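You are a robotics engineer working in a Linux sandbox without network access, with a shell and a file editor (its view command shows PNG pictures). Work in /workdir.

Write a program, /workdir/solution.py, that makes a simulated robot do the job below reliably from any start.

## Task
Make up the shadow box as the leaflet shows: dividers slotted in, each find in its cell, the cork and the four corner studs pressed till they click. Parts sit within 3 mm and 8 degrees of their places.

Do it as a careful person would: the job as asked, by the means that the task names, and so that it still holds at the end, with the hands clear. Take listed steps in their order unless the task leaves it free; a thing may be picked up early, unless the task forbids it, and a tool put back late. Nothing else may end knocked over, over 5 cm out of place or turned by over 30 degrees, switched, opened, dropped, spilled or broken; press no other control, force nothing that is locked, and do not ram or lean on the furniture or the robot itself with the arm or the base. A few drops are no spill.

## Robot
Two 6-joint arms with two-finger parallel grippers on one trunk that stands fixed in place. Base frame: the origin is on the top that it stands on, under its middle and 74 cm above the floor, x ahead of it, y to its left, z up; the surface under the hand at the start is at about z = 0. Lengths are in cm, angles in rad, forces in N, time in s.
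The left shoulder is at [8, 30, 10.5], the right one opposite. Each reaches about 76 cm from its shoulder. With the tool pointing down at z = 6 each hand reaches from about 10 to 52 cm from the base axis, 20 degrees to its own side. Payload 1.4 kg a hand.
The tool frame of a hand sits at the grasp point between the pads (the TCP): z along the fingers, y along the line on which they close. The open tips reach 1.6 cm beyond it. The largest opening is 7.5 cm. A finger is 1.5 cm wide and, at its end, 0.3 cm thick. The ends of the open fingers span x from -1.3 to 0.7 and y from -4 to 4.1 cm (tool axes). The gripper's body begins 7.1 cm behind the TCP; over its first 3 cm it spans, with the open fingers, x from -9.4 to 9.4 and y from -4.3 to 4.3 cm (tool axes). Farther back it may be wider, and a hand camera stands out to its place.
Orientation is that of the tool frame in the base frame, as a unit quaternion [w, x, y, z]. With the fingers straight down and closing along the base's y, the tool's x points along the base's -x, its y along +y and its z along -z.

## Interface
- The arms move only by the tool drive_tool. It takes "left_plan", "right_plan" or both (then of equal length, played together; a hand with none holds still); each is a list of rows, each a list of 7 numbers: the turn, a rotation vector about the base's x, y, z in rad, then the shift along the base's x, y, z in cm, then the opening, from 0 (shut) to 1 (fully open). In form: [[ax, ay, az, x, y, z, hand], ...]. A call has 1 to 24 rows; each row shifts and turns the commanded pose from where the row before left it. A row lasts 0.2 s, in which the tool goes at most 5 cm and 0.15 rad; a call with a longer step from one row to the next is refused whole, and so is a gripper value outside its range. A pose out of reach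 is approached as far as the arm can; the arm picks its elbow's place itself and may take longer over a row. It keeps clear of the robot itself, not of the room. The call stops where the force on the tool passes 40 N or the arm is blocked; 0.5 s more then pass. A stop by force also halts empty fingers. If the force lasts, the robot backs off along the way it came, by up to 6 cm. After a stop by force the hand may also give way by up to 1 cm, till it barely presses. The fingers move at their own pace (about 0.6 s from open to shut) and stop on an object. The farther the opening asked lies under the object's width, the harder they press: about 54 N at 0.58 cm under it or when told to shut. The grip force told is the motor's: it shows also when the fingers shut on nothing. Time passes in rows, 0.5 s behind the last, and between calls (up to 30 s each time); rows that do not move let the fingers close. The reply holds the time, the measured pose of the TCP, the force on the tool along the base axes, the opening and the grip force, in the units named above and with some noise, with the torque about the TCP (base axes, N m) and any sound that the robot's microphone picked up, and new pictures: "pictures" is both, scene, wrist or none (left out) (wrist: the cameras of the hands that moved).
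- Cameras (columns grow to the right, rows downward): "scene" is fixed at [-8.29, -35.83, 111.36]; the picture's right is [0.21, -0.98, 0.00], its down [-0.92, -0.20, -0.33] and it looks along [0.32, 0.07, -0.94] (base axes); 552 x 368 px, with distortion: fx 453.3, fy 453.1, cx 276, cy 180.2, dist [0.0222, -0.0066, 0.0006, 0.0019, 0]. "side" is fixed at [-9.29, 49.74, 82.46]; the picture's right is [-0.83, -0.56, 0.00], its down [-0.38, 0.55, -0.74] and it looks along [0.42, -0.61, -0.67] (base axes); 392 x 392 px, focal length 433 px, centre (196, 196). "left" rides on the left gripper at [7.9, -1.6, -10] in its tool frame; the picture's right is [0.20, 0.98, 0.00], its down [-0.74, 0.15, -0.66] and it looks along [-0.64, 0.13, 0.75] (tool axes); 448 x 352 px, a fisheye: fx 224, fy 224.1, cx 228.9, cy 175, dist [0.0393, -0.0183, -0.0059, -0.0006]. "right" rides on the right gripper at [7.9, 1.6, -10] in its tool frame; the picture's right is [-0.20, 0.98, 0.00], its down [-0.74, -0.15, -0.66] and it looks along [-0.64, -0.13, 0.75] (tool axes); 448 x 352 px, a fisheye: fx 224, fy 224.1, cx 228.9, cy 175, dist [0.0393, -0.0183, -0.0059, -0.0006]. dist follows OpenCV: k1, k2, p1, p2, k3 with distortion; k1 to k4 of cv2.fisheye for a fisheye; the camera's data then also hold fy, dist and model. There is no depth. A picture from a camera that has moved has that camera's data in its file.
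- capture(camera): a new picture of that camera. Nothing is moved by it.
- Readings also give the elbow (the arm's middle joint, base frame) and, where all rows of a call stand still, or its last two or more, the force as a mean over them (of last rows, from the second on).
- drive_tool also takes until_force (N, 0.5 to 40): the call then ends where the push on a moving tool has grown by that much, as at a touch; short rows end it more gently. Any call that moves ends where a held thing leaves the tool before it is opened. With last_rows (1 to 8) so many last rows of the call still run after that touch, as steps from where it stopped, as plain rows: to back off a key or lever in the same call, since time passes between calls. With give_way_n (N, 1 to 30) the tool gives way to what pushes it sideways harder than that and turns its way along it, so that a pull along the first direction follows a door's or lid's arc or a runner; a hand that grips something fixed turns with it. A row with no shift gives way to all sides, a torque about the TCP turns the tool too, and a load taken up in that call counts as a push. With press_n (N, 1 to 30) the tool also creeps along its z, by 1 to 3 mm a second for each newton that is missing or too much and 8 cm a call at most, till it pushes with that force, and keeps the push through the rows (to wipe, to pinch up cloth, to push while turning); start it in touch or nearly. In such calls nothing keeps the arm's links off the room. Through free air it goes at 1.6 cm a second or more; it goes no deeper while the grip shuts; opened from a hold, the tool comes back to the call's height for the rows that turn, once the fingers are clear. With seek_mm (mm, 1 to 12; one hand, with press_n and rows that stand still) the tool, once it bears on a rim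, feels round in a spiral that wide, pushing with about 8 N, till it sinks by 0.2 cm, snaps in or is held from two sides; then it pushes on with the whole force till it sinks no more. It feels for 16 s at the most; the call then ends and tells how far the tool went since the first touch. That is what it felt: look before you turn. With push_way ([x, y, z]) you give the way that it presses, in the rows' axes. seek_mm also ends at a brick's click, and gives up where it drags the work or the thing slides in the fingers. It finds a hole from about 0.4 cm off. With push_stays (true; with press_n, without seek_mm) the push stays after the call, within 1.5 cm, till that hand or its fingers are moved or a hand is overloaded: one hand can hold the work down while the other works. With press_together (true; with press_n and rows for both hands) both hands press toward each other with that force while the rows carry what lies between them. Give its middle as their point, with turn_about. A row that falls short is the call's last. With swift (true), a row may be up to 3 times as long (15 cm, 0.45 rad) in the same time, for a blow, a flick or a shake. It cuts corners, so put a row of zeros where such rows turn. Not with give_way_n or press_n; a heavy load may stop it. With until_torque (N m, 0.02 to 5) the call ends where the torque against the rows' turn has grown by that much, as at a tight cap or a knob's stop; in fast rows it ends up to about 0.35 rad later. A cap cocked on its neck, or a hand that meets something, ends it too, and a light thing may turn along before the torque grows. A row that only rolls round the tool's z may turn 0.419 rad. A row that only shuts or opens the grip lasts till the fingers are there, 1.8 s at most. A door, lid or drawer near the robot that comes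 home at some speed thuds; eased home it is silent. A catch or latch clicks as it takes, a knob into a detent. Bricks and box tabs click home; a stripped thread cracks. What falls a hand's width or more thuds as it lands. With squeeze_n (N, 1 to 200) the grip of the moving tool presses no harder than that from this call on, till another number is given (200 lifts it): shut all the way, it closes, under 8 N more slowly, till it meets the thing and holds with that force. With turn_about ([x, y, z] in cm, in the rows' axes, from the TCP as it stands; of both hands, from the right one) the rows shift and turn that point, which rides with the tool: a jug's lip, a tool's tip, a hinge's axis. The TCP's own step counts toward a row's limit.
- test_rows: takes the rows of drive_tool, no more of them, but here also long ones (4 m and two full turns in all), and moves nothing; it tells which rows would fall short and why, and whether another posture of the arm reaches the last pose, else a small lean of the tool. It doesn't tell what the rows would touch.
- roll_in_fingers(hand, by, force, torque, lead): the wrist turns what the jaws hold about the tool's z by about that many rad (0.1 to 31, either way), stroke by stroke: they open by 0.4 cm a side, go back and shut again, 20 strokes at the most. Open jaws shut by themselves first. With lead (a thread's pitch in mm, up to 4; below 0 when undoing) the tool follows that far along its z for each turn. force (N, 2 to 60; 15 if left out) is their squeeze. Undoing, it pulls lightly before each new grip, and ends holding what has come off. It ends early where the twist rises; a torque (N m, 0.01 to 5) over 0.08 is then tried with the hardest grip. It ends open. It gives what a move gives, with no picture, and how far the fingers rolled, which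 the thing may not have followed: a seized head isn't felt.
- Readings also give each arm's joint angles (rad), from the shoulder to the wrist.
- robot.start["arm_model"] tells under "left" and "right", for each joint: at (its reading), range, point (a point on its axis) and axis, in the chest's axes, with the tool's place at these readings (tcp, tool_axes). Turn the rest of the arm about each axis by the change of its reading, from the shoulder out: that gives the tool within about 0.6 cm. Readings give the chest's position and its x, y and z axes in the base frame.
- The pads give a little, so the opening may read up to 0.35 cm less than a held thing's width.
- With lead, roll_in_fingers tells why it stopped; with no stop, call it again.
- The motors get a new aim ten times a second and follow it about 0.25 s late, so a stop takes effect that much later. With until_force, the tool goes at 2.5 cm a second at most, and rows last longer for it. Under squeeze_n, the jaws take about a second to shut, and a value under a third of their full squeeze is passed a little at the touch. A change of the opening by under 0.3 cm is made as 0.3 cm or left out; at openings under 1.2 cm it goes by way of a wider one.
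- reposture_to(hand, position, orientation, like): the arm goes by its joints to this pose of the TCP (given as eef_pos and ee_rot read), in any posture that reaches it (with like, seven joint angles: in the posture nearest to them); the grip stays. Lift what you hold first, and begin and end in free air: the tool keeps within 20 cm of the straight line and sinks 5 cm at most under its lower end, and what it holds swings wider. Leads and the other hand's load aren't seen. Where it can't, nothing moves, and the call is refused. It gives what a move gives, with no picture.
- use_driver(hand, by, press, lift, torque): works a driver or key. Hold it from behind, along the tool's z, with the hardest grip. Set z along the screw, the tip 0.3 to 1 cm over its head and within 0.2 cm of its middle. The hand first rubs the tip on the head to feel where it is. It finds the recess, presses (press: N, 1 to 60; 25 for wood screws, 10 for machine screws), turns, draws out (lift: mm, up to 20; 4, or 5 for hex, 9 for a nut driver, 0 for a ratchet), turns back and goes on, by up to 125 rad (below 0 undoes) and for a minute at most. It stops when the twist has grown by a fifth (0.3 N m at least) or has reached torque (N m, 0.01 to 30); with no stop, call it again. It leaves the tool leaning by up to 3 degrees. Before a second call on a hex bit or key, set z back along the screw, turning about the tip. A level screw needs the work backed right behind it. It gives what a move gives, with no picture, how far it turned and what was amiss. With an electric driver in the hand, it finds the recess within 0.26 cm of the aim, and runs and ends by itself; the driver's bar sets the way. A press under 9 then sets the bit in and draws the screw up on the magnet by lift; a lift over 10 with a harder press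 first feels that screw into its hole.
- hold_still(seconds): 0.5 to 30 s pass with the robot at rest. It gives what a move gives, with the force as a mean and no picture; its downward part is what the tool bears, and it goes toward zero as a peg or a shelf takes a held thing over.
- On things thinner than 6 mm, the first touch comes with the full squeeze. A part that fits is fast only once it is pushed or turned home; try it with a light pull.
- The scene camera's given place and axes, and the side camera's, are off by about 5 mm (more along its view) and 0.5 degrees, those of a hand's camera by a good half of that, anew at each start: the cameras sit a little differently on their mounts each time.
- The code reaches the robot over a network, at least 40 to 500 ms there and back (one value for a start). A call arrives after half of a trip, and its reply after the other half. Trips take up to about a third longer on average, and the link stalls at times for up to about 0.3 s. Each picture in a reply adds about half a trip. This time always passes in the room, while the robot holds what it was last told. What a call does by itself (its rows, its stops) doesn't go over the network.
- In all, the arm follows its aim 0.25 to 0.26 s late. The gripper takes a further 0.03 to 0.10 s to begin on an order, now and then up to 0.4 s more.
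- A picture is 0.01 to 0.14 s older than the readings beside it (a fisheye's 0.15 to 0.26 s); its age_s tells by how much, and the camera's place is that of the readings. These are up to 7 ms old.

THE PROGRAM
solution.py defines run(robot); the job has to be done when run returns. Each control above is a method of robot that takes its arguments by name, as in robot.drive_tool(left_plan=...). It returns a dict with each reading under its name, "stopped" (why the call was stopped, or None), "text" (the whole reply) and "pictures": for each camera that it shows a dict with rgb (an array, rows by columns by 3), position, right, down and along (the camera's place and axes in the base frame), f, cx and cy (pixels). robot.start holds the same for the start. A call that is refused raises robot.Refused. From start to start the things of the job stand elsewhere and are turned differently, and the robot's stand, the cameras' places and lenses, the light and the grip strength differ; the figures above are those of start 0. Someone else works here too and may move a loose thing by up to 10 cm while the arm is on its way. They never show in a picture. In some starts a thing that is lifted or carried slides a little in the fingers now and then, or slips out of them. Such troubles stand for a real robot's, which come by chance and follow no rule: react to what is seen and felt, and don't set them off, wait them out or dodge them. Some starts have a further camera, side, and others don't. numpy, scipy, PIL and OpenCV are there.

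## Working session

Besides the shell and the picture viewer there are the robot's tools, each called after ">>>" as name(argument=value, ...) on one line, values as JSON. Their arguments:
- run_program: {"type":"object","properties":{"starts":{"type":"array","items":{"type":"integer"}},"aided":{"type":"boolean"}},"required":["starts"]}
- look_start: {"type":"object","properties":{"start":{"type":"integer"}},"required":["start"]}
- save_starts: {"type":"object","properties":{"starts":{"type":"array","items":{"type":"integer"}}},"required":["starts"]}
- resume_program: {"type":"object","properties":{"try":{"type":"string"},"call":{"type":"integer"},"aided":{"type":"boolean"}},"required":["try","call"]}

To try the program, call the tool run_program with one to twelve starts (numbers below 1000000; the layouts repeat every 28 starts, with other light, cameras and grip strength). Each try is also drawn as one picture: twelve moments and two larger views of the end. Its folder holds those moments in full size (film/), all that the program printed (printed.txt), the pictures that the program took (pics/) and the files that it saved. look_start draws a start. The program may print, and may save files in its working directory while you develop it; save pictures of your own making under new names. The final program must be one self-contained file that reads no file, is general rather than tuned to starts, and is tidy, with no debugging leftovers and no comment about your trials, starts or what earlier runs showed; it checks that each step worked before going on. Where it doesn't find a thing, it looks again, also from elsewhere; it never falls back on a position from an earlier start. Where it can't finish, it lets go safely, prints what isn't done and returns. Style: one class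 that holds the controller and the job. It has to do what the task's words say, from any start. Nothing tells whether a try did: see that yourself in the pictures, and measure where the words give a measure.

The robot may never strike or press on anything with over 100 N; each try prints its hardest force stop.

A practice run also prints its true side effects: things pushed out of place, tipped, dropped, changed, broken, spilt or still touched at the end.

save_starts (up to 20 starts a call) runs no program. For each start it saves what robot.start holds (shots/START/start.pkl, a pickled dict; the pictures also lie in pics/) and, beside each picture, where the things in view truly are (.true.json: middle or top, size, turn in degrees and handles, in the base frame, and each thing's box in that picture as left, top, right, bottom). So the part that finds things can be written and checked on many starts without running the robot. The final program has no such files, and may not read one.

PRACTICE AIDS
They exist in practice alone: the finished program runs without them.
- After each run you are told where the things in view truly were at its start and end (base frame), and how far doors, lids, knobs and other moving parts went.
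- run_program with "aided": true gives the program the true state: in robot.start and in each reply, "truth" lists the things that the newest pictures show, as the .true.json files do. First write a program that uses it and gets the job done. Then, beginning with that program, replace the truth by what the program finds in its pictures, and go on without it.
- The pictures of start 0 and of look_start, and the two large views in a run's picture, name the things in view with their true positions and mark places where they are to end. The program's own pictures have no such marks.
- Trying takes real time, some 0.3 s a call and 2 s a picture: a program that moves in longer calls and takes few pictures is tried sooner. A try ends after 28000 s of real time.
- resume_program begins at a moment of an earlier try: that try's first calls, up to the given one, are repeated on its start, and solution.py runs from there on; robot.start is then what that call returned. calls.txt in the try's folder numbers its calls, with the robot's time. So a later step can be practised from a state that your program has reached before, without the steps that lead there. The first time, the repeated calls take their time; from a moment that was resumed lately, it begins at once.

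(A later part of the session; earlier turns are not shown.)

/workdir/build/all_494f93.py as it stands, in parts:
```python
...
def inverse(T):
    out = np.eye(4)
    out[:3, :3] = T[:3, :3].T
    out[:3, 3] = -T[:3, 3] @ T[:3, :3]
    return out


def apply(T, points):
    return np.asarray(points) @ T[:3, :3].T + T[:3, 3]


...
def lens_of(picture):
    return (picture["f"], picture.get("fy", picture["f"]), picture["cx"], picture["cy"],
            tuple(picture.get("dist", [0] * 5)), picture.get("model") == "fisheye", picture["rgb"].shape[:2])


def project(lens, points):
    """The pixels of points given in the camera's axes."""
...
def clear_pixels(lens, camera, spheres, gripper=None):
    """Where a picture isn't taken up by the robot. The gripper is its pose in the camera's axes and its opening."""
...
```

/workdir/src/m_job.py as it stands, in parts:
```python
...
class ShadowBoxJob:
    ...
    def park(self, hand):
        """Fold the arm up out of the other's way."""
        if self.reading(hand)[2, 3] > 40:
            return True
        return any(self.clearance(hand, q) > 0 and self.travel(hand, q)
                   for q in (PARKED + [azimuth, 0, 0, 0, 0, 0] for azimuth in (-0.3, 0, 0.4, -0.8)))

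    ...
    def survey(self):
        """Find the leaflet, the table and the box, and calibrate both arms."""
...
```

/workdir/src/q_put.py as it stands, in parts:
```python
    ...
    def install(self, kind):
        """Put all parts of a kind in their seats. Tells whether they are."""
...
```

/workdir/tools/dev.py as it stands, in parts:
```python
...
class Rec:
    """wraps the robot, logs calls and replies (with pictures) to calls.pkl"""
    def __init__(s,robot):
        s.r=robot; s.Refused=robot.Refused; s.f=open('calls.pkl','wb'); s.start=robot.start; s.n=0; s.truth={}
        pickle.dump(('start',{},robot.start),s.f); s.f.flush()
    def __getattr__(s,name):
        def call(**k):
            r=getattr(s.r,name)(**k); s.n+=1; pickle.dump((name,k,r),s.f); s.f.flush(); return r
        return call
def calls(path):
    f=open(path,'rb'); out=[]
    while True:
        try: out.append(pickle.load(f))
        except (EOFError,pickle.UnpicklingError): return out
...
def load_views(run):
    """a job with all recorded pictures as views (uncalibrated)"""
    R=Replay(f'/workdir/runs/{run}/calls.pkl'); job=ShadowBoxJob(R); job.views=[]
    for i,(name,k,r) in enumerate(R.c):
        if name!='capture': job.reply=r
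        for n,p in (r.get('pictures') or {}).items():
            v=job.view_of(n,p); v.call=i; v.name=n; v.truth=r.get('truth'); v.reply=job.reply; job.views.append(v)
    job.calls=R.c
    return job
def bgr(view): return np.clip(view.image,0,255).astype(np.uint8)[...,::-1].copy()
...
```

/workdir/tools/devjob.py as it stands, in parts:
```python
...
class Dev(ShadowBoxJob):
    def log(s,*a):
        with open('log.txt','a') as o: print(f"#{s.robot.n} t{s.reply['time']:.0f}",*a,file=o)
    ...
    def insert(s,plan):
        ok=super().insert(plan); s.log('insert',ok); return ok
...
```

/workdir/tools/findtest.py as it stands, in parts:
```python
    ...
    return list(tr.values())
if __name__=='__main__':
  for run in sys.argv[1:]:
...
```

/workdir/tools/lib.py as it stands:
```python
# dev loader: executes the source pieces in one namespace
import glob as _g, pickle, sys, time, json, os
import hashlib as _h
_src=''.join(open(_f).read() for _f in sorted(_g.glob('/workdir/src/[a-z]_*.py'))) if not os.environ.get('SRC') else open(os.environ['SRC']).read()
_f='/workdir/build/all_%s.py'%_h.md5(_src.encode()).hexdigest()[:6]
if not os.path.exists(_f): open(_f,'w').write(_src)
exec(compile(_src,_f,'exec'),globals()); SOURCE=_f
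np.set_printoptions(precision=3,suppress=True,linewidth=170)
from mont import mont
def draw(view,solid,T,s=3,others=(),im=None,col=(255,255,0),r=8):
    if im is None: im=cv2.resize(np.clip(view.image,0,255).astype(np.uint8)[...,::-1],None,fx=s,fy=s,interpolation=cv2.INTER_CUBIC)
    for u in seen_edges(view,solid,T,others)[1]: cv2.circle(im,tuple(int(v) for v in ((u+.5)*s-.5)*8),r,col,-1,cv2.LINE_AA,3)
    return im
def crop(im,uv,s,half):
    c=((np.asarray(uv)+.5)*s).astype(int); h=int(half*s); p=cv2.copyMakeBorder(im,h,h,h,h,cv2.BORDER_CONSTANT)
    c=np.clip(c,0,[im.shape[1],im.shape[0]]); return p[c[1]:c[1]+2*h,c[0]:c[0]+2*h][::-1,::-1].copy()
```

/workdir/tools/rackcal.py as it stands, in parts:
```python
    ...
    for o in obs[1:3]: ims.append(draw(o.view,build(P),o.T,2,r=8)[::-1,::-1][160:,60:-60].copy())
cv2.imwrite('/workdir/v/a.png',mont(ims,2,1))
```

>>> run_program(starts=[0,2], aided=true)

```text
start 0: the program ran to its end; ended at 366 s after 198 calls; force stops 0; side effects: none; picture: runs/014_start0/film.png
truly, at the start (base frame, cm): shadow box middle [27.9, -19.5, 2.1], turned -88.0 degrees; red spool middle [29.3, -36.9, 1.4], turned -178.0 degrees; teal spool middle [18.2, -36.5, 1.4], turned -89.0 degrees; tiny bottle middle [38.9, -15.5, 1.6], turned -158.0 degrees; large cog middle [48.0, -55.4, 0.4], turned -138.0 degrees; small cog middle [17.4, -43.7, 0.4], turned -81.0 degrees; large disc bead middle [31.9, -42.1, 0.4], turned 51.0 degrees; small disc bead middle [12.6, -66.0, 0.4], turned -165.0 degrees; domino middle [46.0, -65.8, 0.5], turned 180.0 degrees; resin mask middle [35.3, -63.5, 0.5], turned 118.0 degrees; thimble middle [23.2, -42.4, 1.1], turned -77.0 degrees; long divider middle [23.1, 8.6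, 1.8], turned -89.0 degrees; short divider middle [26.0, 8.3, 1.8], turned -90.0 degrees; short divider middle [30.5, 8.3, 1.8], turned -90.0 degrees; short divider middle [35.0, 8.3, 1.8], turned -90.0 degrees; cork middle [50.2, -39.0, 0.7], turned 82.0 degrees
truly, at the end (base frame, cm): shadow box middle [27.9, -19.5, 2.1], turned -88.0 degrees; red spool middle [30.8, -10.4, 2.0], turned -160.0 degrees; teal spool middle [25.1, -28.7, 2.0], turned -11.0 degrees; tiny bottle middle [31.2, -22.4, 2.2], turned 129.0 degrees; large cog middle [48.0, -55.4, 0.4], turned -138.0 degrees; small cog middle [17.4, -43.7, 0.4], turned -81.0 degrees; large disc bead middle [31.9, -42.1, 0.4], turned 51.0 degrees; small disc bead middle [12.6, -66.0, 0.4], turned -165.0 degrees; domino middle [46.0, -65.8, 0.5], turned 180.0 degrees; resin mask middle [35.3, -63.5, 0.5], turned 118.0 degrees; thimble middle [23.2, -42.4, 1.1], turned -77.0 degrees; long divider middle [28.0, -19.5, 1.9], turned -87.0 degrees; short divider middle [28.0, -19.5, 1.9], turned -178.0 degrees; short divider middle [28.2, -25.5, 1.9], turned -178.0 degrees; short divider middle [27.7, -13.5, 1.9], turned -178.0 degrees; cork middle [50.2, -39.0, 0.7], turned 82.0 degrees

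start 2: the program ran to its end; ended at 429 s after 243 calls; force stops 0; side effects: none; picture: runs/014_start2/film.png
truly, at the start (base frame, cm): shadow box middle [28.7, 10.5, 2.1], turned -92.0 degrees; red spool middle [26.5, -32.5, 1.4], turned -137.0 degrees; teal spool middle [50.0, -23.4, 1.4], turned -62.0 degrees; tiny bottle middle [39.7, 2.9, 1.6], turned 103.0 degrees; large cog middle [37.4, -7.5, 0.4], turned 106.0 degrees; small cog middle [40.4, 16.3, 0.4], turned -178.0 degrees; large disc bead middle [31.4, -26.9, 0.4], turned -2.0 degrees; small disc bead middle [30.2, -12.0, 0.4], turned 65.0 degrees; domino middle [5.0, -8.3, 0.5], turned 33.0 degrees; resin mask middle [12.8, -19.1, 0.5], turned -108.0 degrees; thimble middle [15.3, -1.9, 1.1], turned -98.0 degrees; long divider middle [21.5, 38.3, 1.8], turned -90.0 degrees; short divider middle [26.0, 38.3, 1.8], turned -90.0 degrees; short divider middle [30.5, 38.3, 1.8], turned -90.0 degrees; short divider middle [35.0, 38.3, 1.8], turned -90.0 degrees; cork middle [36.4, -23.9, 0.7], turned -25.0 degrees
truly, at the end (base frame, cm): shadow box middle [28.7, 10.5, 2.1], turned -92.0 degrees; red spool middle [32.2, 19.4, 2.0], turned -48.0 degrees; teal spool middle [25.4, 1.6, 2.0], turned -59.0 degrees; tiny bottle middle [31.8, 7.4, 2.2], turned -14.0 degrees; large cog middle [37.4, -7.5, 0.4], turned 106.0 degrees; small cog middle [40.4, 16.3, 0.4], turned -178.0 degrees; large disc bead middle [31.4, -26.9, 0.4], turned -2.0 degrees; small disc bead middle [30.2, -12.0, 0.4], turned 65.0 degrees; domino middle [5.0, -8.3, 0.5], turned 33.0 degrees; resin mask middle [12.8, -19.1, 0.5], turned -108.0 degrees; thimble middle [15.3, -1.9, 1.1], turned -98.0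 degrees; long divider middle [28.7, 10.5, 1.9], turned 88.0 degrees; short divider middle [28.7, 10.5, 1.9], turned 178.0 degrees; short divider middle [28.9, 16.5, 1.9], turned 178.0 degrees; short divider middle [28.6, 4.5, 1.9], turned 178.0 degrees; cork middle [36.4, -23.9, 0.7], turned -25.0 degrees
```

```bash
cd /workdir; sed -n '1,75p' runs/014_start0/log.txt | cut -c1-150; grep -h SEATED runs/014_*/log.txt
```

```text
#0 t0 /workdir/build/all_494f93.py
#40 t85 {'left': 6, 'right': 9}
#40 t85 PLAN long divider right lean 0 cost 1.3 from [23 9] to [28 -19]  open 2.4 2.4
#45 t127  measure long divider 0.87 [0.03 0.05 0.07 -0.00]
#47 t131  settle True n 2 err [0.04 -0.05 -0.12] [1 -2 2] lag [-2 5 -1 -0 -4 -1]
#48 t131  measure long divider 0.90 [0.03 -0.13 0.07 -0.00]
#50 t135  settle True n 2 err [0.03 -0.05 -0.06] [-0 -0 -3] lag [-3 8 -1 1 -6 -5]
#51 t136  close True 0.27 54.1 [0.05 0.00 0.07]
#52 t138  glide err [0.09 -0.12 -0.70] F [-2 -4 -2]
#52 t138 pick True
#54 t141  box share 0.77 n 439 [0.07 0.07 0.02] [-0 -0 -4]
#54 t141  held share 0.87 n 51 [-0.00 -0.04 0.01] [-1 -3 -5]
#56 t145  settle True n 2 err [-0.03 -0.01 -0.00] [-3 -1 -0] lag [-6 -1 2 -1 -8 -6]
#57 t145  box share 0.79 n 407 [0.01 0.02 -0.01] [-2 1 -3]
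#57 t145  held share 0.90 n 53 [-0.01 -0.03 -0.01] [-1 3 -5]
#58 t147  glide err [0.06 0.02 -0.00] F [-0 0 0]
#59 t149  glide err [0.05 0.02 0.29] F [2 2 5]
#59 t149 insert True
#60 t150  glide err [0.00 -0.04 0.02] F [-1 0 1]
#62 t152  glide err [0.02 -0.07 -0.39] F [-0 1 -1]
#62 t152  box share 0.80 n 420 [-0.03 -0.04 0.03] [-1 3 -0]
#62 t152 SEATED long divider True share 0.88 n 113 [0.02 0.04 -0.02] [11 12 4]
#62 t152 PLAN short divider right lean 10 cost 1.0 from [26 9] to [28 -19]  open 2.4 2.4
#64 t156  measure short divider 0.83 [-0.22 0.07 0.05 -0.00]
#66 t160  settle True n 2 err [-0.08 0.01 -0.04] [-2 3 9] lag [-3 -10 -0 1 -0 4]
#67 t160  measure short divider 0.78 [-0.25 -0.13 0.05 -0.00]
#69 t164  settle True n 2 err [-0.04 -0.02 0.07] [-2 -4 -2] lag [-2 -12 9 -6 -5 -2]
#70 t165  close True 0.27 54.3 [0.07 0.00 -0.07]
#71 t167  glide err [0.01 -0.08 -0.20] F [-3 -5 -2]
#71 t167 pick True
#73 t171  box share 0.84 n 567 [0.12 -0.03 -0.01] [-4 4 -5]
#73 t171  held share 0.86 n 57 [-0.00 -0.02 0.00] [3 -3 -1]
#77 t178  settle True n 4 err [0.04 0.04 0.05] [5 -3 -2] lag [-4 2 0 3 -5 -3]
#78 t178  box share 0.85 n 555 [-0.06 -0.02 -0.02] [-5 1 2]
#78 t178  held share 0.88 n 57 [-0.00 -0.03 -0.00] [1 -4 -4]
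#82 t186  settle True n 4 err [0.02 -0.02 0.05] [3 0 0] lag [-3 3 3 -0 -5 -3]
#83 t186  box share 0.84 n 567 [-0.06 -0.04 -0.01] [-4 2 2]
#83 t186  held share 0.87 n 56 [-0.00 -0.03 0.00] [1 -4 -3]
#84 t188  glide err [-0.03 -0.08 -0.10] F [1 2 0]
#85 t190  glide err [0.02 -0.05 0.10] F [1 0 4]
#85 t190 insert True
#86 t190  glide err [0.01 -0.02 -0.00] F [-3 -0 2]
#88 t193  glide err [-0.12 -0.06 -0.53] F [-0 -1 -0]
#88 t193  box share 0.83 n 566 [-0.04 -0.03 0.03] [-4 0 1]
#88 t193 SEATED short divider True share 0.89 n 64 [-0.02 -0.02 -0.01] [-5 -2 -4]
#88 t193 PLAN short divider right lean 10 cost 1.4 from [30 9] to [28 -25]  open 2.4 2.4
#90 t197  measure short divider 0.81 [0.06 0.19 0.06 -0.00]
#92 t201  settle True n 2 err [-0.00 0.03 0.07] [-3 3 -6] lag [-6 -17 18 -14 -7 -5]
#93 t201  measure short divider 0.82 [-0.07 -0.16 0.05 -0.01]
#96 t207  settle True n 3 err [0.04 -0.02 0.09] [-2 -3 -6] lag [-4 -14 9 -6 -7 -2]
#97 t208  close True 0.27 54.1 [0.03 0.00 -0.08]
#98 t210  glide err [0.01 -0.09 0.41] F [-2 -4 -0]
#98 t210 pick True
#100 t213  box share 0.87 n 529 [0.06 -0.00 -0.05] [-3 -2 -0]
#100 t213  held share 0.81 n 52 [0.01 -0.02 -0.01] [1 -8 -1]
#102 t217  settle True n 2 err [0.01 0.02 0.06] [-2 0 -0] lag [-3 -2 4 -1 -4 -1]
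#103 t217  box share 0.82 n 485 [0.01 -0.02 -0.04] [-4 -1 1]
#103 t217  held share 0.83 n 54 [-0.02 -0.02 -0.00] [3 -5 -3]
#104 t219  glide err [-0.05 0.00 -0.02] F [1 1 1]
#105 t221  glide err [-0.03 -0.02 0.12] F [1 -0 2]
#105 t221 insert True
#106 t222  glide err [0.00 0.00 0.00] F [0 -0 2]
#108 t225  glide err [-0.06 -0.02 -0.48] F [0 0 -0]
#108 t225  box share 0.84 n 489 [-0.03 -0.01 -0.01] [-2 1 -0]
#108 t225 SEATED short divider True share 0.93 n 63 [0.00 -0.01 -0.01] [-1 -3 -4]
#108 t225 PLAN short divider right lean 20 cost 1.5 from [35 8] to [28 -13]  open 2.4 2.4
#110 t229  measure short divider 0.86 [0.35 0.10 0.07 0.00]
#111 t231  settle True n 1 err [0.05 -0.02 -0.09] [-3 2 3] lag [-2 -7 10 -6 -3 3]
#112 t231  measure short divider 0.86 [0.07 -0.16 0.07 -0.00]
#113 t233  settle True n 1 err [-0.05 0.01 -0.05] [-0 -2 -8] lag [-3 -4 3 1 -7 -6]
#114 t234  close True 0.31 53.5 [0.00 0.00 -0.00]
#115 t236  glide err [0.04 -0.12 0.11] F [-5 -7 -2]
#115 t236 pick True
#117 t240  box share 0.87 n 449 [0.03 0.00 0.03] [-2 3 -1]
#117 t240  held share 0.83 n 59 [-0.00 -0.00 -0.01] [2 -8 -5]
#62 t152 SEATED long divider True share 0.88 n 113 [0.02 0.04 -0.02] [11 12 4]
#88 t193 SEATED short divider True share 0.89 n 64 [-0.02 -0.02 -0.01] [-5 -2 -4]
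#108 t225 SEATED short divider True share 0.93 n 63 [0.00 -0.01 -0.01] [-1 -3 -4]
#125 t251 SEATED short divider True share 0.92 n 69 [-0.05 0.02 -0.02] [-3 -5 -1]
#150 t291 SEATED bottle True share 0.65 n 47 [0.02 -0.10 -0.00] [-1 0 0]
#172 t326 SEATED teal spool True share 0.83 n 79 [-0.01 -0.07 0.00] [18 -3 0]
#198 t366 SEATED red spool True share 0.77 n 73 [0.01 -0.00 -0.00] [12 -1 -0]
#74 t165 SEATED long divider True share 0.74 n 125 [-0.13 0.04 -0.06] [15 4 4]
#99 t206 SEATED short divider True share 0.83 n 58 [0.00 0.02 0.01] [17 -3 3]
#122 t242 SEATED short divider True share 0.85 n 60 [-0.00 -0.00 -0.00] [6 -1 -1]
#151 t287 SEATED short divider True share 0.86 n 65 [-0.00 0.01 0.01] [1 -2 -2]
#178 t329 SEATED bottle True share 0.64 n 45 [-0.11 0.01 0.00] [-5 -6 -0]
#204 t373 SEATED teal spool True share 0.89 n 84 [-0.01 0.06 -0.05] [21 1 0]
#243 t429 SEATED red spool True share 0.88 n 71 [0.10 0.02 0.00] [17 20 -0]
```

```bash
cd /workdir; cat > solution.py <<'E'
import sys; sys.path.insert(0,'/workdir/tools')
from devjob import *
def run(robot):
    job=Dev(Rec(robot)); job.log(SOURCE); job.log(job.survey())
    for kind in KINDS:
        if not job.install(kind):
            print('failed',kind.name)
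            if job.held: break
    job.park('left'); job.park('right')
E
(while true; do free -m | awk '/Mem/{print $3}' >> /tmp/mem.txt; sleep 30; done) >/dev/null 2>&1 &
```

```text
(no output)
```

>>> run_program(starts=[1,3,4,5,6,7], aided=true)

```text
start 1: the program ran to its end; ended at 138 s after 59 calls; force stops 0; side effects: sb long is still touched; picture: runs/015_start1/film.png
truly, at the start (base frame, cm): shadow box middle [27.8, -9.9, 2.1], turned -92.0 degrees; red spool middle [32.1, -44.3, 1.4], turned 150.0 degrees; teal spool middle [20.8, -27.9, 1.4], turned 121.0 degrees; tiny bottle middle [41.1, 4.2, 1.6], turned -145.0 degrees; large cog middle [31.4, -39.3, 0.4], turned -89.0 degrees; small cog middle [28.6, -50.9, 0.4], turned -105.0 degrees; large disc bead middle [11.4, -44.5, 0.4], turned 68.0 degrees; small disc bead middle [22.2, -35.6, 0.4], turned -174.0 degrees; domino middle [39.5, -9.2, 0.5], turned 63.0 degrees; resin mask middle [41.8, -17.1, 0.5], turned 170.0 degrees; thimble middle [15.9, -6.2, 1.1], turned 158.0 degrees; long divider middle [21.5, 18.3, 1.8], turned -90.0 degrees; short divider middle [26.0, 18.3, 1.8], turned -90.0 degrees; short divider middle [30.5, 18.3, 1.8], turned -90.0 degrees; short divider middle [35.0, 18.3, 1.8], turned -90.0 degrees; cork middle [16.5, -29.9, 0.7], turned -82.0 degrees
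truly, at the end (base frame, cm): shadow box middle [24.8, -9.2, 2.1], turned -92.0 degrees; red spool middle [32.1, -44.3, 1.4], turned 150.0 degrees; teal spool middle [20.8, -27.9, 1.4], turned 121.0 degrees; tiny bottle middle [41.1, 4.2, 1.6], turned -145.0 degrees; large cog middle [31.4, -39.3, 0.4], turned -89.0 degrees; small cog middle [28.6, -50.9, 0.4], turned -105.0 degrees; large disc bead middle [11.4, -44.5, 0.4], turned 68.0 degrees; small disc bead middle [22.2, -35.6, 0.4], turned -174.0 degrees; domino middle [39.5, -9.2, 0.5], turned 63.0 degrees; resin mask middle [41.8, -17.1, 0.5], turned 170.0 degrees; thimble middle [15.9, -6.2, 1.1], turned 158.0 degrees; long divider middle [39.9, 40.3, 49.7], turned 10.0 degrees; short divider middle [26.0, 18.3, 1.8], turned -90.0 degrees; short divider middle [30.5, 18.3, 1.8], turned -90.0 degrees; short divider middle [35.0, 18.3, 1.8], turned -90.0 degrees; cork middle [16.5, -29.9, 0.7], turned -82.0 degrees
failed long divider

start 3: the program ran to its end; ended at 524 s after 281 calls; force stops 0; side effects: sb bead big is still touched; picture: runs/015_start3/film.png
truly, at the start (base frame, cm): shadow box middle [27.6, 14.9, 2.1], turned -90.0 degrees; red spool middle [15.5, -5.3, 1.4], turned 179.0 degrees; teal spool middle [36.4, -21.3, 1.4], turned -14.0 degrees; tiny bottle middle [16.0, 9.9, 1.6], turned 37.0 degrees; large cog middle [27.7, -16.5, 0.4], turned -53.0 degrees; small cog middle [8.7, 4.5, 0.4], turned 60.0 degrees; large disc bead middle [31.5, -3.1, 0.4], turned -15.0 degrees; small disc bead middle [14.3, -13.4, 0.4], turned 54.0 degrees; domino middle [5.7, -7.2, 0.5], turned -176.0 degrees; resin mask middle [37.3, -9.8, 0.5], turned 54.0 degrees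; thimble middle [50.2, -6.9, 1.1], turned 161.0 degrees; long divider middle [22.9, 43.4, 1.8], turned -86.0 degrees; short divider middle [26.0, 43.3, 1.8], turned -90.0 degrees; short divider middle [30.5, 43.3, 1.8], turned -90.0 degrees; short divider middle [35.0, 43.3, 1.8], turned -90.0 degrees; cork middle [19.3, -22.1, 0.7], turned 24.0 degrees
truly, at the end (base frame, cm): shadow box middle [29.1, 14.2, 2.1], turned -88.0 degrees; red spool middle [32.1, 23.3, 2.0], turned -104.0 degrees; teal spool middle [26.3, 5.0, 2.0], turned -13.0 degrees; tiny bottle middle [32.9, 11.4, 2.4], turned 26.0 degrees; large cog middle [27.7, -16.5, 0.4], turned -53.0 degrees; small cog middle [8.7, 4.5, 0.4], turned 60.0 degrees; large disc bead middle [39.9, 40.7, 50.5], turned 98.0 degrees; small disc bead middle [14.3, -13.4, 0.4], turned 54.0 degrees; domino middle [5.7, -7.2, 0.5], turned -176.0 degrees; resin mask middle [37.3, -9.8, 0.5], turned 54.0 degrees; thimble middle [50.2, -6.9, 1.1], turned 161.0 degrees; long divider middle [29.1, 14.1, 1.9], turned 92.0 degrees; short divider middle [29.1, 14.2, 1.9], turned -178.0 degrees; short divider middle [29.0, 20.1, 1.9], turned -178.0 degrees; short divider middle [29.4, 8.2, 1.9], turned -178.0 degrees; cork middle [33.9, 11.7, 3.9], turned -78.0 degrees
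failed large bead

start 4: the program ran to its end; ended at 594 s after 350 calls; force stops 1, the hardest at 40 N; side effects: sb domino is still touched; picture: runs/015_start4/film.png
truly, at the start (base frame, cm): shadow box middle [21.3, -3.1, 2.1], turned 168.0 degrees; red spool middle [29.1, -34.9, 1.4], turned 165.0 degrees; teal spool middle [34.4, -38.1, 1.4], turned 19.0 degrees; tiny bottle middle [39.1, -40.8, 1.6], turned 62.0 degrees; large cog middle [33.8, -22.4, 0.4], turned 108.0 degrees; small cog middle [0.0, -36.8, 0.4], turned 82.0 degrees; large disc bead middle [26.1, -28.0, 0.4], turned 65.0 degrees; small disc bead middle [31.1, -44.5, 0.4], turned 128.0 degrees; domino middle [1.5, -14.5, 0.5], turned 55.0 degrees; resin mask middle [11.8, -21.2, 0.5], turned 14.0 degrees; thimble middle [23.8, -43.2, 1.1], turned 135.0 degrees; long divider middle [16.5, 23.3, 1.8], turned -90.0 degrees; short divider middle [21.0, 23.3, 1.8], turned -90.0 degrees; short divider middle [25.5, 23.3, 1.8], turned -90.0 degrees; short divider middle [30.0, 23.3, 1.8], turned -90.0 degrees; cork middle [22.7, -48.5, 0.7], turned 8.0 degrees
truly, at the end (base frame, cm): shadow box middle [12.6, -52.3, 2.1], turned 101.0 degrees; red spool middle [11.3, -61.8, 2.0], turned -158.0 degrees; teal spool middle [14.0, -42.9, 2.0], turned 56.0 degrees; tiny bottle middle [9.3, -49.5, 2.3], turned 111.0 degrees; large cog middle [11.1, -37.1, 0.4], turned -75.0 degrees; small cog middle [0.0, -36.8, 0.4], turned 82.0 degrees; large disc bead middle [14.2, -36.2, 0.4], turned -95.0 degrees; domino middle [39.2, 40.7, 51.0], turned 106.0 degrees; resin mask middle [11.8, -21.2, 0.5], turned 14.0 degrees; thimble middle [4.9, -54.8, 1.1], turned 139.0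 degrees; long divider middle [12.6, -52.3, 1.9], turned 101.0 degrees; short divider middle [11.5, -46.4, 1.9], turned -169.0 degrees; short divider middle [12.7, -52.3, 1.9], turned -169.0 degrees; short divider middle [13.8, -58.2, 1.9], turned -169.0 degrees; cork middle [9.9, -48.3, 3.5], turned 63.0 degrees; corner stud middle [33.1, 9.6, 0.5], turned -30.0 degrees
failed long divider
failed large bead
failed large cog
failed small bead
failed small cog
failed thimble
failed domino

start 5: the program ran to its end; ended at 1091 s after 626 calls; force stops 1, the hardest at 40 N; side effects: sb stud0 is still touched; picture: runs/015_start5/film.png
truly, at the start (base frame, cm): shadow box middle [27.2, 6.8, 2.1], turned -178.0 degrees; red spool middle [28.2, -12.7, 1.4], turned 13.0 degrees; teal spool middle [13.3, -42.0, 1.4], turned 62.0 degrees; tiny bottle middle [53.0, -41.5, 1.6], turned -32.0 degrees; large cog middle [28.4, -33.9, 0.4], turned 122.0 degrees; small cog middle [29.7, -6.8, 0.4], turned -56.0 degrees; large disc bead middle [39.9, -18.0, 0.4], turned 34.0 degrees; small disc bead middle [19.4, -4.9, 0.4], turned -59.0 degrees; domino middle [38.7, -28.3, 0.5], turned -64.0 degrees; resin mask middle [5.9, -9.5, 0.5], turned 22.0 degrees; thimble middle [15.4, -31.4, 1.1], turned 170.0 degrees; long divider middle [21.5, 28.3, 1.8], turned -90.0 degrees; short divider middle [26.0, 28.3, 1.8], turned -90.0 degrees; short divider middle [30.5, 28.3, 1.8], turned -90.0 degrees; short divider middle [35.0, 28.3, 1.8], turned -90.0 degrees; cork middle [34.1, -11.3, 0.7], turned 51.0 degrees
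truly, at the end (base frame, cm): shadow box middle [27.2, 6.8, 2.1], turned -178.0 degrees; red spool middle [36.3, 4.0, 2.0], turned 42.0 degrees; teal spool middle [18.1, 9.6, 2.0], turned 165.0 degrees; tiny bottle middle [24.4, 3.5, 2.2], turned -20.0 degrees; large cog middle [18.4, 3.3, 2.6], turned -77.0 degrees; small cog middle [18.3, 3.3, 3.4], turned 35.0 degrees; large disc bead middle [36.1, 10.4, 2.6], turned 63.0 degrees; small disc bead middle [36.1, 10.4, 3.4], turned -14.0 degrees; domino middle [30.1, 10.1, 2.7], turned 3.0 degrees; resin mask middle [30.4, 3.8, 2.9], turned -178.0 degrees; thimble middle [15.4, -31.4, 1.1], turned 170.0 degrees; long divider middle [27.2, 6.9, 1.9], turned 3.0 degrees; short divider middle [21.2, 6.6, 1.9], turned -88.0 degrees; short divider middle [27.2, 6.8, 1.9], turned -87.0 degrees; short divider middle [33.2, 7.1, 1.9], turned -88.0 degrees; cork middle [24.4, 3.5, 3.9], turned 127.0 degrees
failed thimble
failed corner stud

start 6: the program ran to its end; ended at 247 s after 111 calls; force stops 0; side effects: sb long is still touched; picture: runs/015_start6/film.png
truly, at the start (base frame, cm): shadow box middle [26.7, 13.8, 2.1], turned -87.0 degrees; red spool middle [41.5, -5.6, 1.4], turned 55.0 degrees; teal spool middle [38.5, 5.6, 1.4], turned 151.0 degrees; tiny bottle middle [25.4, -19.7, 1.6], turned 15.0 degrees; large cog middle [33.6, -17.0, 0.4], turned 167.0 degrees; small cog middle [27.3, -25.1, 0.4], turned -169.0 degrees; large disc bead middle [6.9, 5.6, 0.4], turned 78.0 degrees; small disc bead middle [12.3, -20.3, 0.4], turned 12.0 degrees; domino middle [23.8, -9.9, 0.5], turned 157.0 degrees; resin mask middle [35.0, -8.9, 0.5], turned -34.0 degrees; thimble middle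 [15.8, 6.6, 1.1], turned -57.0 degrees; long divider middle [21.5, 43.3, 1.8], turned -90.0 degrees; short divider middle [26.0, 43.3, 1.8], turned -90.0 degrees; short divider middle [30.5, 43.3, 1.8], turned -90.0 degrees; short divider middle [35.0, 43.3, 1.8], turned -90.0 degrees; cork middle [41.7, 21.8, 0.7], turned 79.0 degrees
truly, at the end (base frame, cm): shadow box middle [26.7, 13.8, 2.1], turned -87.0 degrees; red spool middle [41.5, -5.6, 1.4], turned 55.0 degrees; teal spool middle [38.5, 5.6, 1.4], turned 151.0 degrees; tiny bottle middle [25.4, -19.7, 1.6], turned 15.0 degrees; large cog middle [33.6, -17.0, 0.4], turned 167.0 degrees; small cog middle [27.3, -25.1, 0.4], turned -169.0 degrees; large disc bead middle [6.9, 5.6, 0.4], turned 78.0 degrees; small disc bead middle [12.3, -20.3, 0.4], turned 12.0 degrees; domino middle [23.8, -9.9, 0.5], turned 157.0 degrees; resin mask middle [35.0, -8.9, 0.5], turned -34.0 degrees; thimble middle [15.8, 6.6, 1.1], turned -57.0 degrees; long divider middle [39.9, 40.7, 49.4], turned -14.0 degrees; short divider middle [26.0, 43.3, 1.8], turned -90.0 degrees; short divider middle [30.5, 43.3, 1.8], turned -90.0 degrees; short divider middle [35.0, 43.3, 1.8], turned -90.0 degrees; cork middle [41.7, 21.8, 0.7], turned 79.0 degrees
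failed long divider

start 7: the program ran to its end; ended at 283 s after 129 calls; force stops 0; side effects: sb short0 is still touched; picture: runs/015_start7/film.png
truly, at the start (base frame, cm): shadow box middle [28.0, -20.0, 2.1], turned -90.0 degrees; red spool middle [6.7, -45.7, 1.4], turned -161.0 degrees; teal spool middle [38.9, -43.8, 1.4], turned -140.0 degrees; tiny bottle middle [44.1, -20.3, 1.6], turned 162.0 degrees; large cog middle [17.5, -62.3, 0.4], turned 90.0 degrees; small cog middle [34.8, -37.5, 0.4], turned -108.0 degrees; large disc bead middle [35.0, -65.8, 0.4], turned -121.0 degrees; small disc bead middle [22.7, -44.8, 0.4], turned -12.0 degrees; domino middle [17.0, -21.3, 0.5], turned -159.0 degrees; resin mask middle [33.6, -55.2, 0.5], turned 0.0 degrees; thimble middle [20.1, -37.2, 1.1], turned 103.0 degrees; long divider middle [21.5, 8.3, 1.8], turned -90.0 degrees; short divider middle [26.0, 8.3, 1.8], turned -90.0 degrees; short divider middle [30.5, 8.3, 1.8], turned -90.0 degrees; short divider middle [35.0, 8.3, 1.8], turned -90.0 degrees; cork middle [42.1, -65.7, 0.7], turned 109.0 degrees
truly, at the end (base frame, cm): shadow box middle [28.8, -20.2, 2.1], turned -91.0 degrees; red spool middle [6.7, -45.7, 1.4], turned -161.0 degrees; teal spool middle [38.9, -43.8, 1.4], turned -140.0 degrees; tiny bottle middle [44.1, -20.3, 1.6], turned 162.0 degrees; large cog middle [17.5, -62.3, 0.4], turned 90.0 degrees; small cog middle [34.8, -37.5, 0.4], turned -108.0 degrees; large disc bead middle [35.0, -65.8, 0.4], turned -121.0 degrees; small disc bead middle [22.7, -44.8, 0.4], turned -12.0 degrees; domino middle [17.0, -21.3, 0.5], turned -159.0 degrees; resin mask middle [33.6, -55.2, 0.5], turned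 0.0 degrees; thimble middle [20.1, -37.2, 1.1], turned 103.0 degrees; long divider middle [28.8, -20.2, 1.9], turned -91.0 degrees; short divider middle [39.3, -40.6, 48.6], turned 169.0 degrees; short divider middle [30.5, 8.3, 1.8], turned -90.0 degrees; short divider middle [35.0, 8.3, 1.8], turned -90.0 degrees; cork middle [42.1, -65.7, 0.7], turned 109.0 degrees
failed short divider
```

```bash
cd /workdir; sort -n /tmp/mem.txt | tail -1; for s in 1 6; do echo == $s; tail -n +3 runs/015_start$s/log.txt | cut -c1-140 | head -42; done
```

```text
1384
== 1
#46 t85 PLAN long divider left lean 10 cost 1.6 from [21 18] to [26 -11]  open 2.4 2.4
#48 t119  measure long divider 0.75 [-0.03 -0.21 -0.08 0.01]
#49 t121  settle True n 1 err [0.01 0.08 -0.05] [1 -7 2] lag [-2 6 -7 6 -6 -3]
#50 t121  measure long divider 0.76 [-0.31 0.03 -0.12 -0.00]
#53 t126  settle True n 3 err [0.06 -0.00 0.02] [3 -1 0] lag [-5 0 1 2 -4 -6]
#54 t128  close True 0.29 50.8 [-0.05 0.00 0.01]
#55 t130  glide err [-0.03 0.18 -0.43] F [-0 -0 -0]
#55 t130 pick True
#57 t133  box share 0.28 n 149 [-0.33 0.00 0.09] [-27 -13 2]
#57 t133 insert False
== 6
#45 t96 PLAN long divider left lean 0 cost 1.1 from [22 43] to [27 14]  open 2.4 2.4
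#47 t132  measure long divider 0.87 [-0.06 -0.02 0.08 0.01]
#49 t137  settle True n 2 err [-0.07 -0.15 -0.03] [-0 -5 2] lag [-5 7 1 -4 -2 -7]
#50 t137  measure long divider 0.70 [0.59 0.03 0.09 0.00]
#53 t143  settle True n 3 err [0.05 -0.01 -0.10] [-2 -2 -1] lag [-7 1 10 -8 -4 -8]
#54 t145  close True 0.31 59.1 [0.04 0.00 0.12]
#55 t147  glide err [-0.21 -0.01 -0.35] F [0 -0 -0]
#55 t147 pick True
#58 t154  box share 0.84 n 460 [0.00 -0.11 0.04] [-8 -5 -4]
#58 t154  held share 0.74 n 50 [0.09 -0.02 -0.01] [1 -3 2]
#62 t162  settle True n 4 err [0.05 -0.02 -0.02] [-3 0 -1] lag [-5 4 5 -4 -5 -4]
#63 t162  box share 0.83 n 443 [-0.05 0.07 0.03] [-7 -5 3]
#63 t162  held share 0.75 n 51 [0.00 -0.02 -0.01] [0 -2 3]
#65 t167  settle True n 2 err [0.04 0.01 -0.04] [-0 -1 1] lag [-2 5 6 -5 -1 -1]
#66 t167  box share 0.81 n 433 [-0.02 0.02 0.01] [-4 -6 1]
#66 t167  held share 0.73 n 50 [0.00 -0.02 -0.00] [0 -1 4]
#67 t169  glide err [0.04 0.29 0.52] F [0 -1 4]
#71 t177  settle True n 4 err [-0.02 -0.05 -0.04] [3 -2 -2] lag [-9 5 5 -6 -7 -5]
#72 t177  box share 0.83 n 440 [-0.01 -0.01 0.03] [-6 -3 1]
#72 t177  held share 0.77 n 52 [0.11 -0.02 -0.01] [-1 -2 3]
#76 t186  settle True n 4 err [-0.00 0.02 0.02] [4 -2 3] lag [-1 3 7 -6 -4 -0]
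#77 t186  box share 0.82 n 439 [0.01 -0.03 0.01] [-7 -3 -1]
#77 t186  held share 0.79 n 53 [0.11 -0.02 -0.01] [-1 -3 3]
#78 t188  glide err [0.00 0.19 0.43] F [0 -2 4]
#82 t196  settle True n 4 err [0.04 -0.01 -0.06] [-1 -1 -2] lag [-2 2 8 -7 -2 -3]
#83 t196  box share 0.84 n 446 [0.02 -0.02 0.04] [-7 -2 -0]
#83 t196  held share 0.70 n 48 [-0.02 -0.01 -0.01] [-1 -4 2]
#88 t207  settle True n 5 err [0.04 -0.13 0.11] [1 -1 1] lag [-2 0 14 -13 -3 -2]
#89 t207  box share 0.81 n 432 [0.03 -0.02 0.02] [-5 -2 -2]
#89 t207  held share 0.77 n 54 [-0.01 -0.01 -0.00] [-1 -1 2]
#93 t215  settle True n 4 err [-0.02 0.05 -0.05] [0 -0 -2] lag [-3 1 7 -5 -3 -5]
#94 t215  box share 0.83 n 444 [-0.01 0.02 0.03] [-5 -3 1]
#94 t215  held share 0.78 n 54 [-0.01 -0.02 -0.00] [-1 -0 2]
#95 t218  glide err [0.02 0.39 0.40] F [-2 -0 3]
#100 t228  settle True n 5 err [0.00 -0.05 -0.02] [0 1 -0] lag [-3 4 10 -8 -3 -0]
#101 t228  box share 0.83 n 438 [-0.01 -0.00 0.02] [-6 -2 -1]
#101 t228  held share 0.75 n 52 [-0.01 -0.01 -0.00] [-1 -1 2]
#102 t230  glide err [0.01 0.25 0.39] F [1 -2 4]
#107 t240  settle True n 5 err [0.03 -0.05 0.04] [1 1 1] lag [2 -1 10 -8 -1 -1]
#108 t240  box share 0.80 n 427 [0.01 -0.03 0.02] [-6 -4 0]
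#108 t240  held share 0.79 n 55 [-0.00 -0.01 -0.00] [-1 -1 2]
#109 t242  glide err [0.01 0.17 0.41] F [-0 -1 4]
```

```bash
cd /workdir; cat > tools/show.py <<'E'
# show.py RUN out.png scale half n1 n2 ... : pictures of calls with the logged fits
from dev import *
def fits(run):
    try: return calls(f'/workdir/runs/{run}/fits.pkl')
    except FileNotFoundError: return []
def picture(C,n):
    while not C[n][2].get('pictures'): n-=1
    return list(C[n][2]['pictures'].items())[0]
def shown(run,ns,s,half,box=True,marks=True):
    C=calls(f'/workdir/runs/{run}/calls.pkl'); F=fits(run); out=[]
    for n in ns:
        name,p=picture(C,n); v=Record(image=p['rgb'].astype(np.float32),lens=lens_of(p)); v.clear=np.full(v.image.shape[:2],255,np.uint8)
        im=cv2.resize(bgr(v),None,fx=s,fy=s,interpolation=cv2.INTER_CUBIC); c=project(v.lens,inverse(CAMERA[name])[:3,3]+[0,0,0]) if name in HANDS else (200,180)
        c=project(v.lens,apply(inverse(CAMERA[name]),[0,0,1.8]))
        for m,nm,hand,gr,items in F:
            if m==n and marks:
                v.clear=clear_pixels(v.lens,np.eye(4),np.empty((0,4)),gr)
                for it,col in zip(items,[(255,255,0),(0,255,255)]):
                    if it and (box or col[0]): draw(v,it[0],it[1],s,it[2],im,col,r=9)
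                if nm=='seated': c=project(v.lens,items[0][1][:3,3])
        im=crop(im,c,s,half) if half else im[::-1,::-1].copy()
        cv2.putText(im,str(n),(3,14),0,.5,(255,255,255),1); out.append(im)
    return out
if __name__=='__main__':
    run,s,half,cols=sys.argv[1],float(sys.argv[2]),int(sys.argv[3]),int(sys.argv[4])
    ims=shown(run,[int(a) for a in sys.argv[5:]],s,half,box=not os.environ.get('NOBOX'),marks=not os.environ.get('BARE'))
    while len(ims)%cols: ims.append(ims[0]*0)
    cv2.imwrite('/workdir/v/a.png',np.vstack([np.hstack(ims[i:i+cols]) for i in range(0,len(ims),cols)]))
E
python tools/show.py 015_start6 2.5 0 1 66
```

```text
(no output)
```

View /workdir/v/a.png

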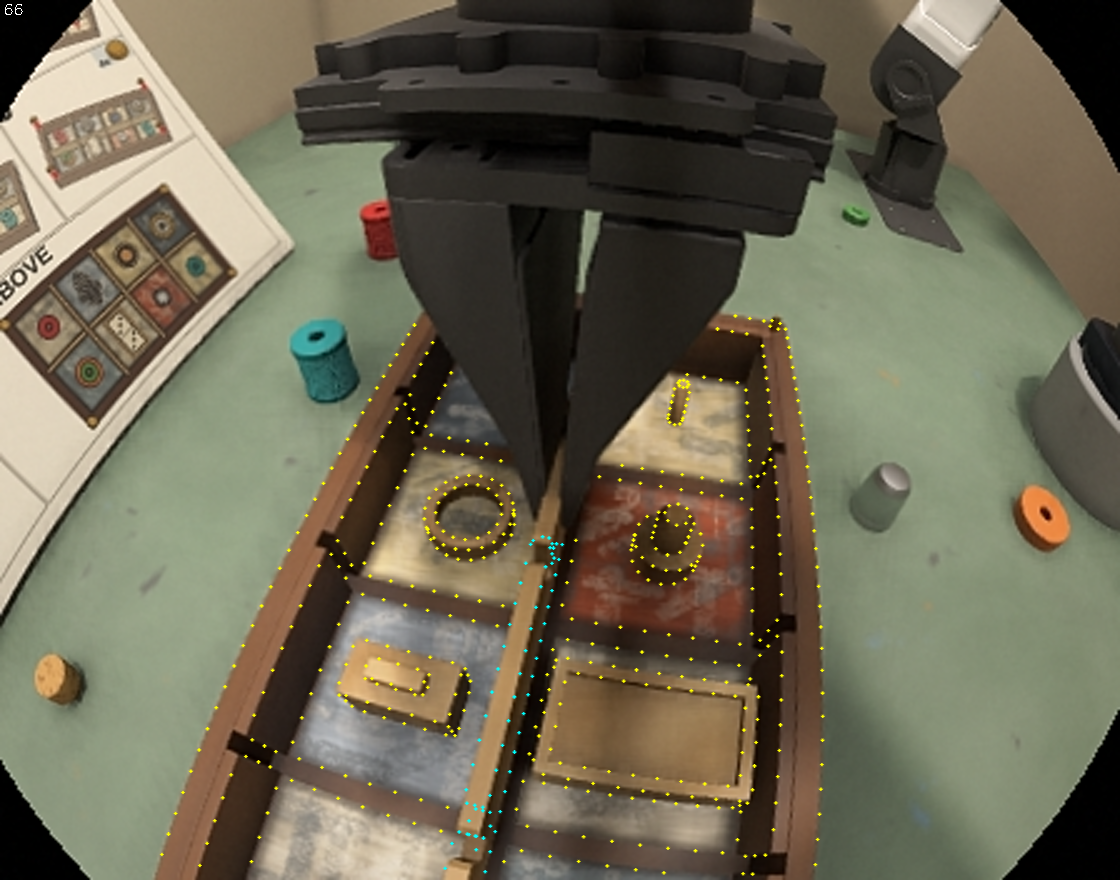

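```bash
cd /workdir; echo == 7; grep -n -A28 'PLAN short' runs/015_start7/log.txt | cut -c1-120 | cut -d- -f2- | head -22; echo == 4;  tail -n +3 runs/015_start4/log.txt | cut -c1-140 | grep -v settle | head -50
```

```text
== 7
19]  open 2.4 2.4
#71 t180  measure short divider 0.77 [0.34 0.06 0.10 0.00]
#73 t184  settle True n 2 err [-0.04 0.04 0.09] [1 0 3] lag [-5 -5 -2 1 -5 -3]
#74 t184  measure short divider 0.76 [0.01 -0.20 0.13 -0.01]
#75 t187  settle True n 1 err [0.01 0.01 0.13] [1 -2 -2] lag [-6 -3 -1 -0 -7 -6]
#76 t188  close True 0.3 52.7 [-0.04 0.00 -0.06]
#77 t191  glide err [0.15 -0.11 0.11] F [-0 -1 -1]
#77 t191 pick True
#79 t195  box share 0.79 n 542 [0.06 -0.05 0.01] [-8 1 -1]
#79 t195  held share 0.76 n 47 [-0.10 -0.02 0.00] [2 -1 -2]
#82 t201  settle True n 3 err [-0.03 -0.00 -0.06] [3 3 -5] lag [-3 3 2 -3 -4 -4]
#83 t201  box share 0.77 n 523 [-0.04 -0.04 -0.00] [-6 1 1]
#83 t201  held share 0.74 n 46 [-0.11 -0.02 0.00] [1 -1 -3]
#88 t212  settle True n 5 err [0.04 0.05 0.07] [-5 -1 2] lag [-4 4 -4 2 -5 -2]
#89 t212  box share 0.79 n 526 [-0.02 -0.02 0.02] [-5 2 2]
#89 t212  held share 0.70 n 43 [-0.03 -0.02 0.00] [1 -0 -3]
#93 t221  settle True n 4 err [-0.02 0.01 -0.01] [2 2 -0] lag [-4 4 0 1 -3 -4]
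#94 t221  box share 0.79 n 538 [-0.02 -0.03 -0.01] [-4 3 -1]
#94 t221  held share 0.76 n 47 [-0.12 -0.02 0.00] [1 -1 -3]
#97 t227  settle True n 3 err [0.02 -0.02 0.05] [4 2 -3] lag [-1 0 1 1 -2 -4]
#98 t227  box share 0.80 n 531 [-0.00 0.00 0.01] [-4 1 -1]
#98 t227  held share 0.74 n 46 [-0.12 -0.02 0.00] [1 -0 -3]
== 4
#43 t87 PLAN long divider left lean 0 cost 1.5 from [17 23] to [21 -3]  open 2.4 2.4
#49 t87 pick False
#49 t87 PLAN long divider left lean 10 cost 1.8 from [17 23] to [21 -3]  open 2.4 2.4
#55 t87 pick False
#55 t87 PLAN long divider left lean 10 cost 1.8 from [17 23] to [21 -3]  open 2.4 2.4
#61 t87 pick False
#61 t87 PLAN long divider left lean 10 cost 2.2 from [17 23] to [21 -3]  open 2.4 2.4
#67 t87 pick False
#67 t87 PLAN long divider left lean 10 cost 2.5 from [17 23] to [21 -3]  open 2.4 2.4
#69 t128  measure long divider 0.85 [-0.00 -0.20 -0.10 -0.01]
#71 t130  measure long divider 0.87 [-0.05 0.03 0.00 0.00]
#73 t134  close True 0.3 53.1 [0.02 -0.00 0.02]
#74 t136  glide err [-0.04 0.07 -0.34] F [1 0 -1]
#74 t136 pick True
#76 t141  box share 0.82 n 460 [-0.04 0.01 0.13] [5 -9 -0]
#76 t141  held share 0.86 n 65 [-0.02 -0.00 0.00] [3 -1 -3]
#81 t149  box share 0.77 n 404 [-0.13 -0.08 0.06] [4 -9 4]
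#81 t149  held share 0.85 n 64 [-0.02 -0.00 0.01] [3 -2 -3]
#85 t155  box share 0.78 n 404 [-0.03 -0.06 0.04] [3 -6 3]
#85 t155  held share 0.85 n 64 [-0.02 -0.01 0.00] [3 0 -3]
#86 t157  glide err [0.06 0.02 -0.00] F [0 -0 -0]
#87 t159  glide err [0.00 0.00 0.27] F [-1 0 2]
#87 t159 insert True
#88 t160  glide err [0.02 0.01 0.03] F [-1 -1 1]
#90 t163  glide err [0.07 0.18 -0.50] F [-0 1 -1]
#90 t163  box share 0.80 n 366 [-0.02 0.05 0.10] [1 -3 -0]
#90 t163 SEATED long divider True share 0.72 n 124 [-0.05 0.07 -0.18] [42 -1 -1]
#90 t163 PLAN short divider left lean 0 cost 1.0 from [22 23] to [16 -2]  open 2.4 2.4
#92 t168  measure short divider 0.92 [-0.12 -0.13 0.01 -0.00]
#94 t170  measure short divider 0.94 [-0.06 -0.00 -0.06 -0.00]
#96 t174  close True 0.29 53.0 [-0.02 0.00 0.05]
#97 t177  glide err [-0.10 0.09 -0.43] F [0 1 -1]
#97 t177 pick True
#99 t180  box share 0.85 n 633 [0.23 0.06 -0.15] [6 -15 -5]
#99 t180  held share 0.93 n 53 [0.02 -0.00 -0.00] [-0 1 0]
#104 t188  box share 0.84 n 620 [0.05 -0.02 -0.13] [7 -14 1]
#104 t188  held share 0.96 n 55 [0.02 0.01 -0.00] [1 3 -1]
#110 t199  box share 0.83 n 610 [0.01 -0.01 -0.08] [6 -11 2]
#110 t199  held share 0.93 n 53 [0.01 0.01 -0.00] [2 2 -0]
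#112 t201  box share 0.85 n 614 [0.07 0.01 -0.11] [5 -10 -1]
#112 t201  held share 0.92 n 53 [0.02 0.01 -0.00] [1 2 0]
#113 t203  glide err [0.02 0.01 0.05] F [-0 -0 0]
#114 t205  glide err [0.01 -0.00 0.36] F [0 -1 3]
#114 t205 insert True
#115 t206  glide err [-0.01 0.03 0.03] F [-1 3 1]
#117 t210  glide err [0.02 0.10 -0.60] F [1 -0 -1]
#117 t210  box share 0.84 n 599 [0.07 0.02 -0.05] [6 -9 -2]
#117 t210 SEATED short divider True share 1.00 n 71 [0.00 0.22 -0.02] [78 -1 -1]
#117 t210 PLAN short divider left lean 0 cost 1.1 from [26 23] to [22 -3]  open 2.4 2.4
#119 t213  measure short divider 0.96 [-0.02 -0.23 -0.10 -0.00]
```

```bash
cd /workdir; grep -n -E 'PLAN|SEATED|insert|drive|pick False' runs/015_start4/log.txt | cut -c1-170 | sed -n '12,50p'
```

```text
34:#90 t163 PLAN short divider left lean 0 cost 1.0 from [22 23] to [16 -2]  open 2.4 2.4
55:#114 t205 insert True
59:#117 t210 SEATED short divider True share 1.00 n 71 [0.00 0.22 -0.02] [78 -1 -1]
60:#117 t210 PLAN short divider left lean 0 cost 1.1 from [26 23] to [22 -3]  open 2.4 2.4
86:#144 t254 insert True
90:#147 t258 SEATED short divider True share 0.89 n 63 [-0.00 0.03 -0.02] [16 -2 3]
91:#147 t258 PLAN short divider left lean 10 cost 1.3 from [31 23] to [27 -5]  open 2.4 2.4
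113:#174 t304 insert True
117:#177 t308 SEATED short divider True share 0.85 n 58 [0.00 0.03 -0.01] [4 -3 -5]
118:#177 t308 PLAN bottle right lean 0 cost 1.2 from [38 -42] to [18 -6]  open 4.0 3.3
140:#200 t353 insert True
144:#203 t357 SEATED bottle True share 0.70 n 50 [0.01 0.04 0.01] [-3 -8 -0]
145:#203 t357 PLAN teal spool right lean 0 cost 1.1 from [34 -39] to [13 2]  open 4.35 3.6500000000000004
165:#218 t385 insert True
169:#221 t389 SEATED teal spool True share 0.80 n 75 [-0.07 0.00 -0.05] [-8 4 -0]
170:#221 t389 PLAN red spool right lean 0 cost 1.3 from [29 -35] to [29 -9]  open 4.35 3.6500000000000004
191:#245 t434 insert True
195:#248 t438 SEATED red spool True share 0.89 n 85 [-0.02 0.09 -0.01] [-15 6 0]
196:#248 t438 PLAN cork right lean 0 cost 0.7 from [22 -49] to [18 -6]  open 3.6 3.6
217:#268 t477 drive True None ['heard: snap']
218:#268 t477 insert True
222:#271 t480 SEATED cork True share 0.89 n 25 [-0.06 0.15 0.03] [-16 -3 -0]
223:#271 t480 PLAN large bead right lean 0 cost 1.6 from [26 -29] to [31 -3]  open 5.0 4.3
225:#273 t485 pick False
226:#273 t485 PLAN large bead right lean 0 cost 1.6 from [21 -34] to [31 -3]  open 5.0 4.3
228:#275 t488 pick False
229:#275 t488 PLAN large bead right lean 0 cost 1.7 from [20 -36] to [31 -3]  open 5.0 4.3
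231:#277 t491 pick False
232:#277 t491 PLAN large bead right lean 0 cost 1.7 from [17 -38] to [31 -3]  open 5.0 4.3
234:#279 t493 pick False
235:#279 t493 PLAN large bead right lean 0 cost 1.7 from [14 -39] to [31 -3]  open 5.0 4.3
236:#284 t493 pick False
237:#284 t493 PLAN large cog right lean 10 cost 1.8 from [34 -23] to [12 -5]  open 5.35 4.15
239:#286 t499 pick False
240:#286 t499 PLAN large cog right lean 10 cost 1.8 from [34 -23] to [12 -5]  open 5.35 4.15
242:#288 t504 pick False
243:#288 t504 PLAN large cog right lean 10 cost 1.8 from [34 -23] to [12 -5]  open 5.35 4.15
245:#290 t508 pick False
246:#290 t508 PLAN large cog right lean 10 cost 1.8 from [34 -23] to [12 -5]  open 5.35 4.15
```

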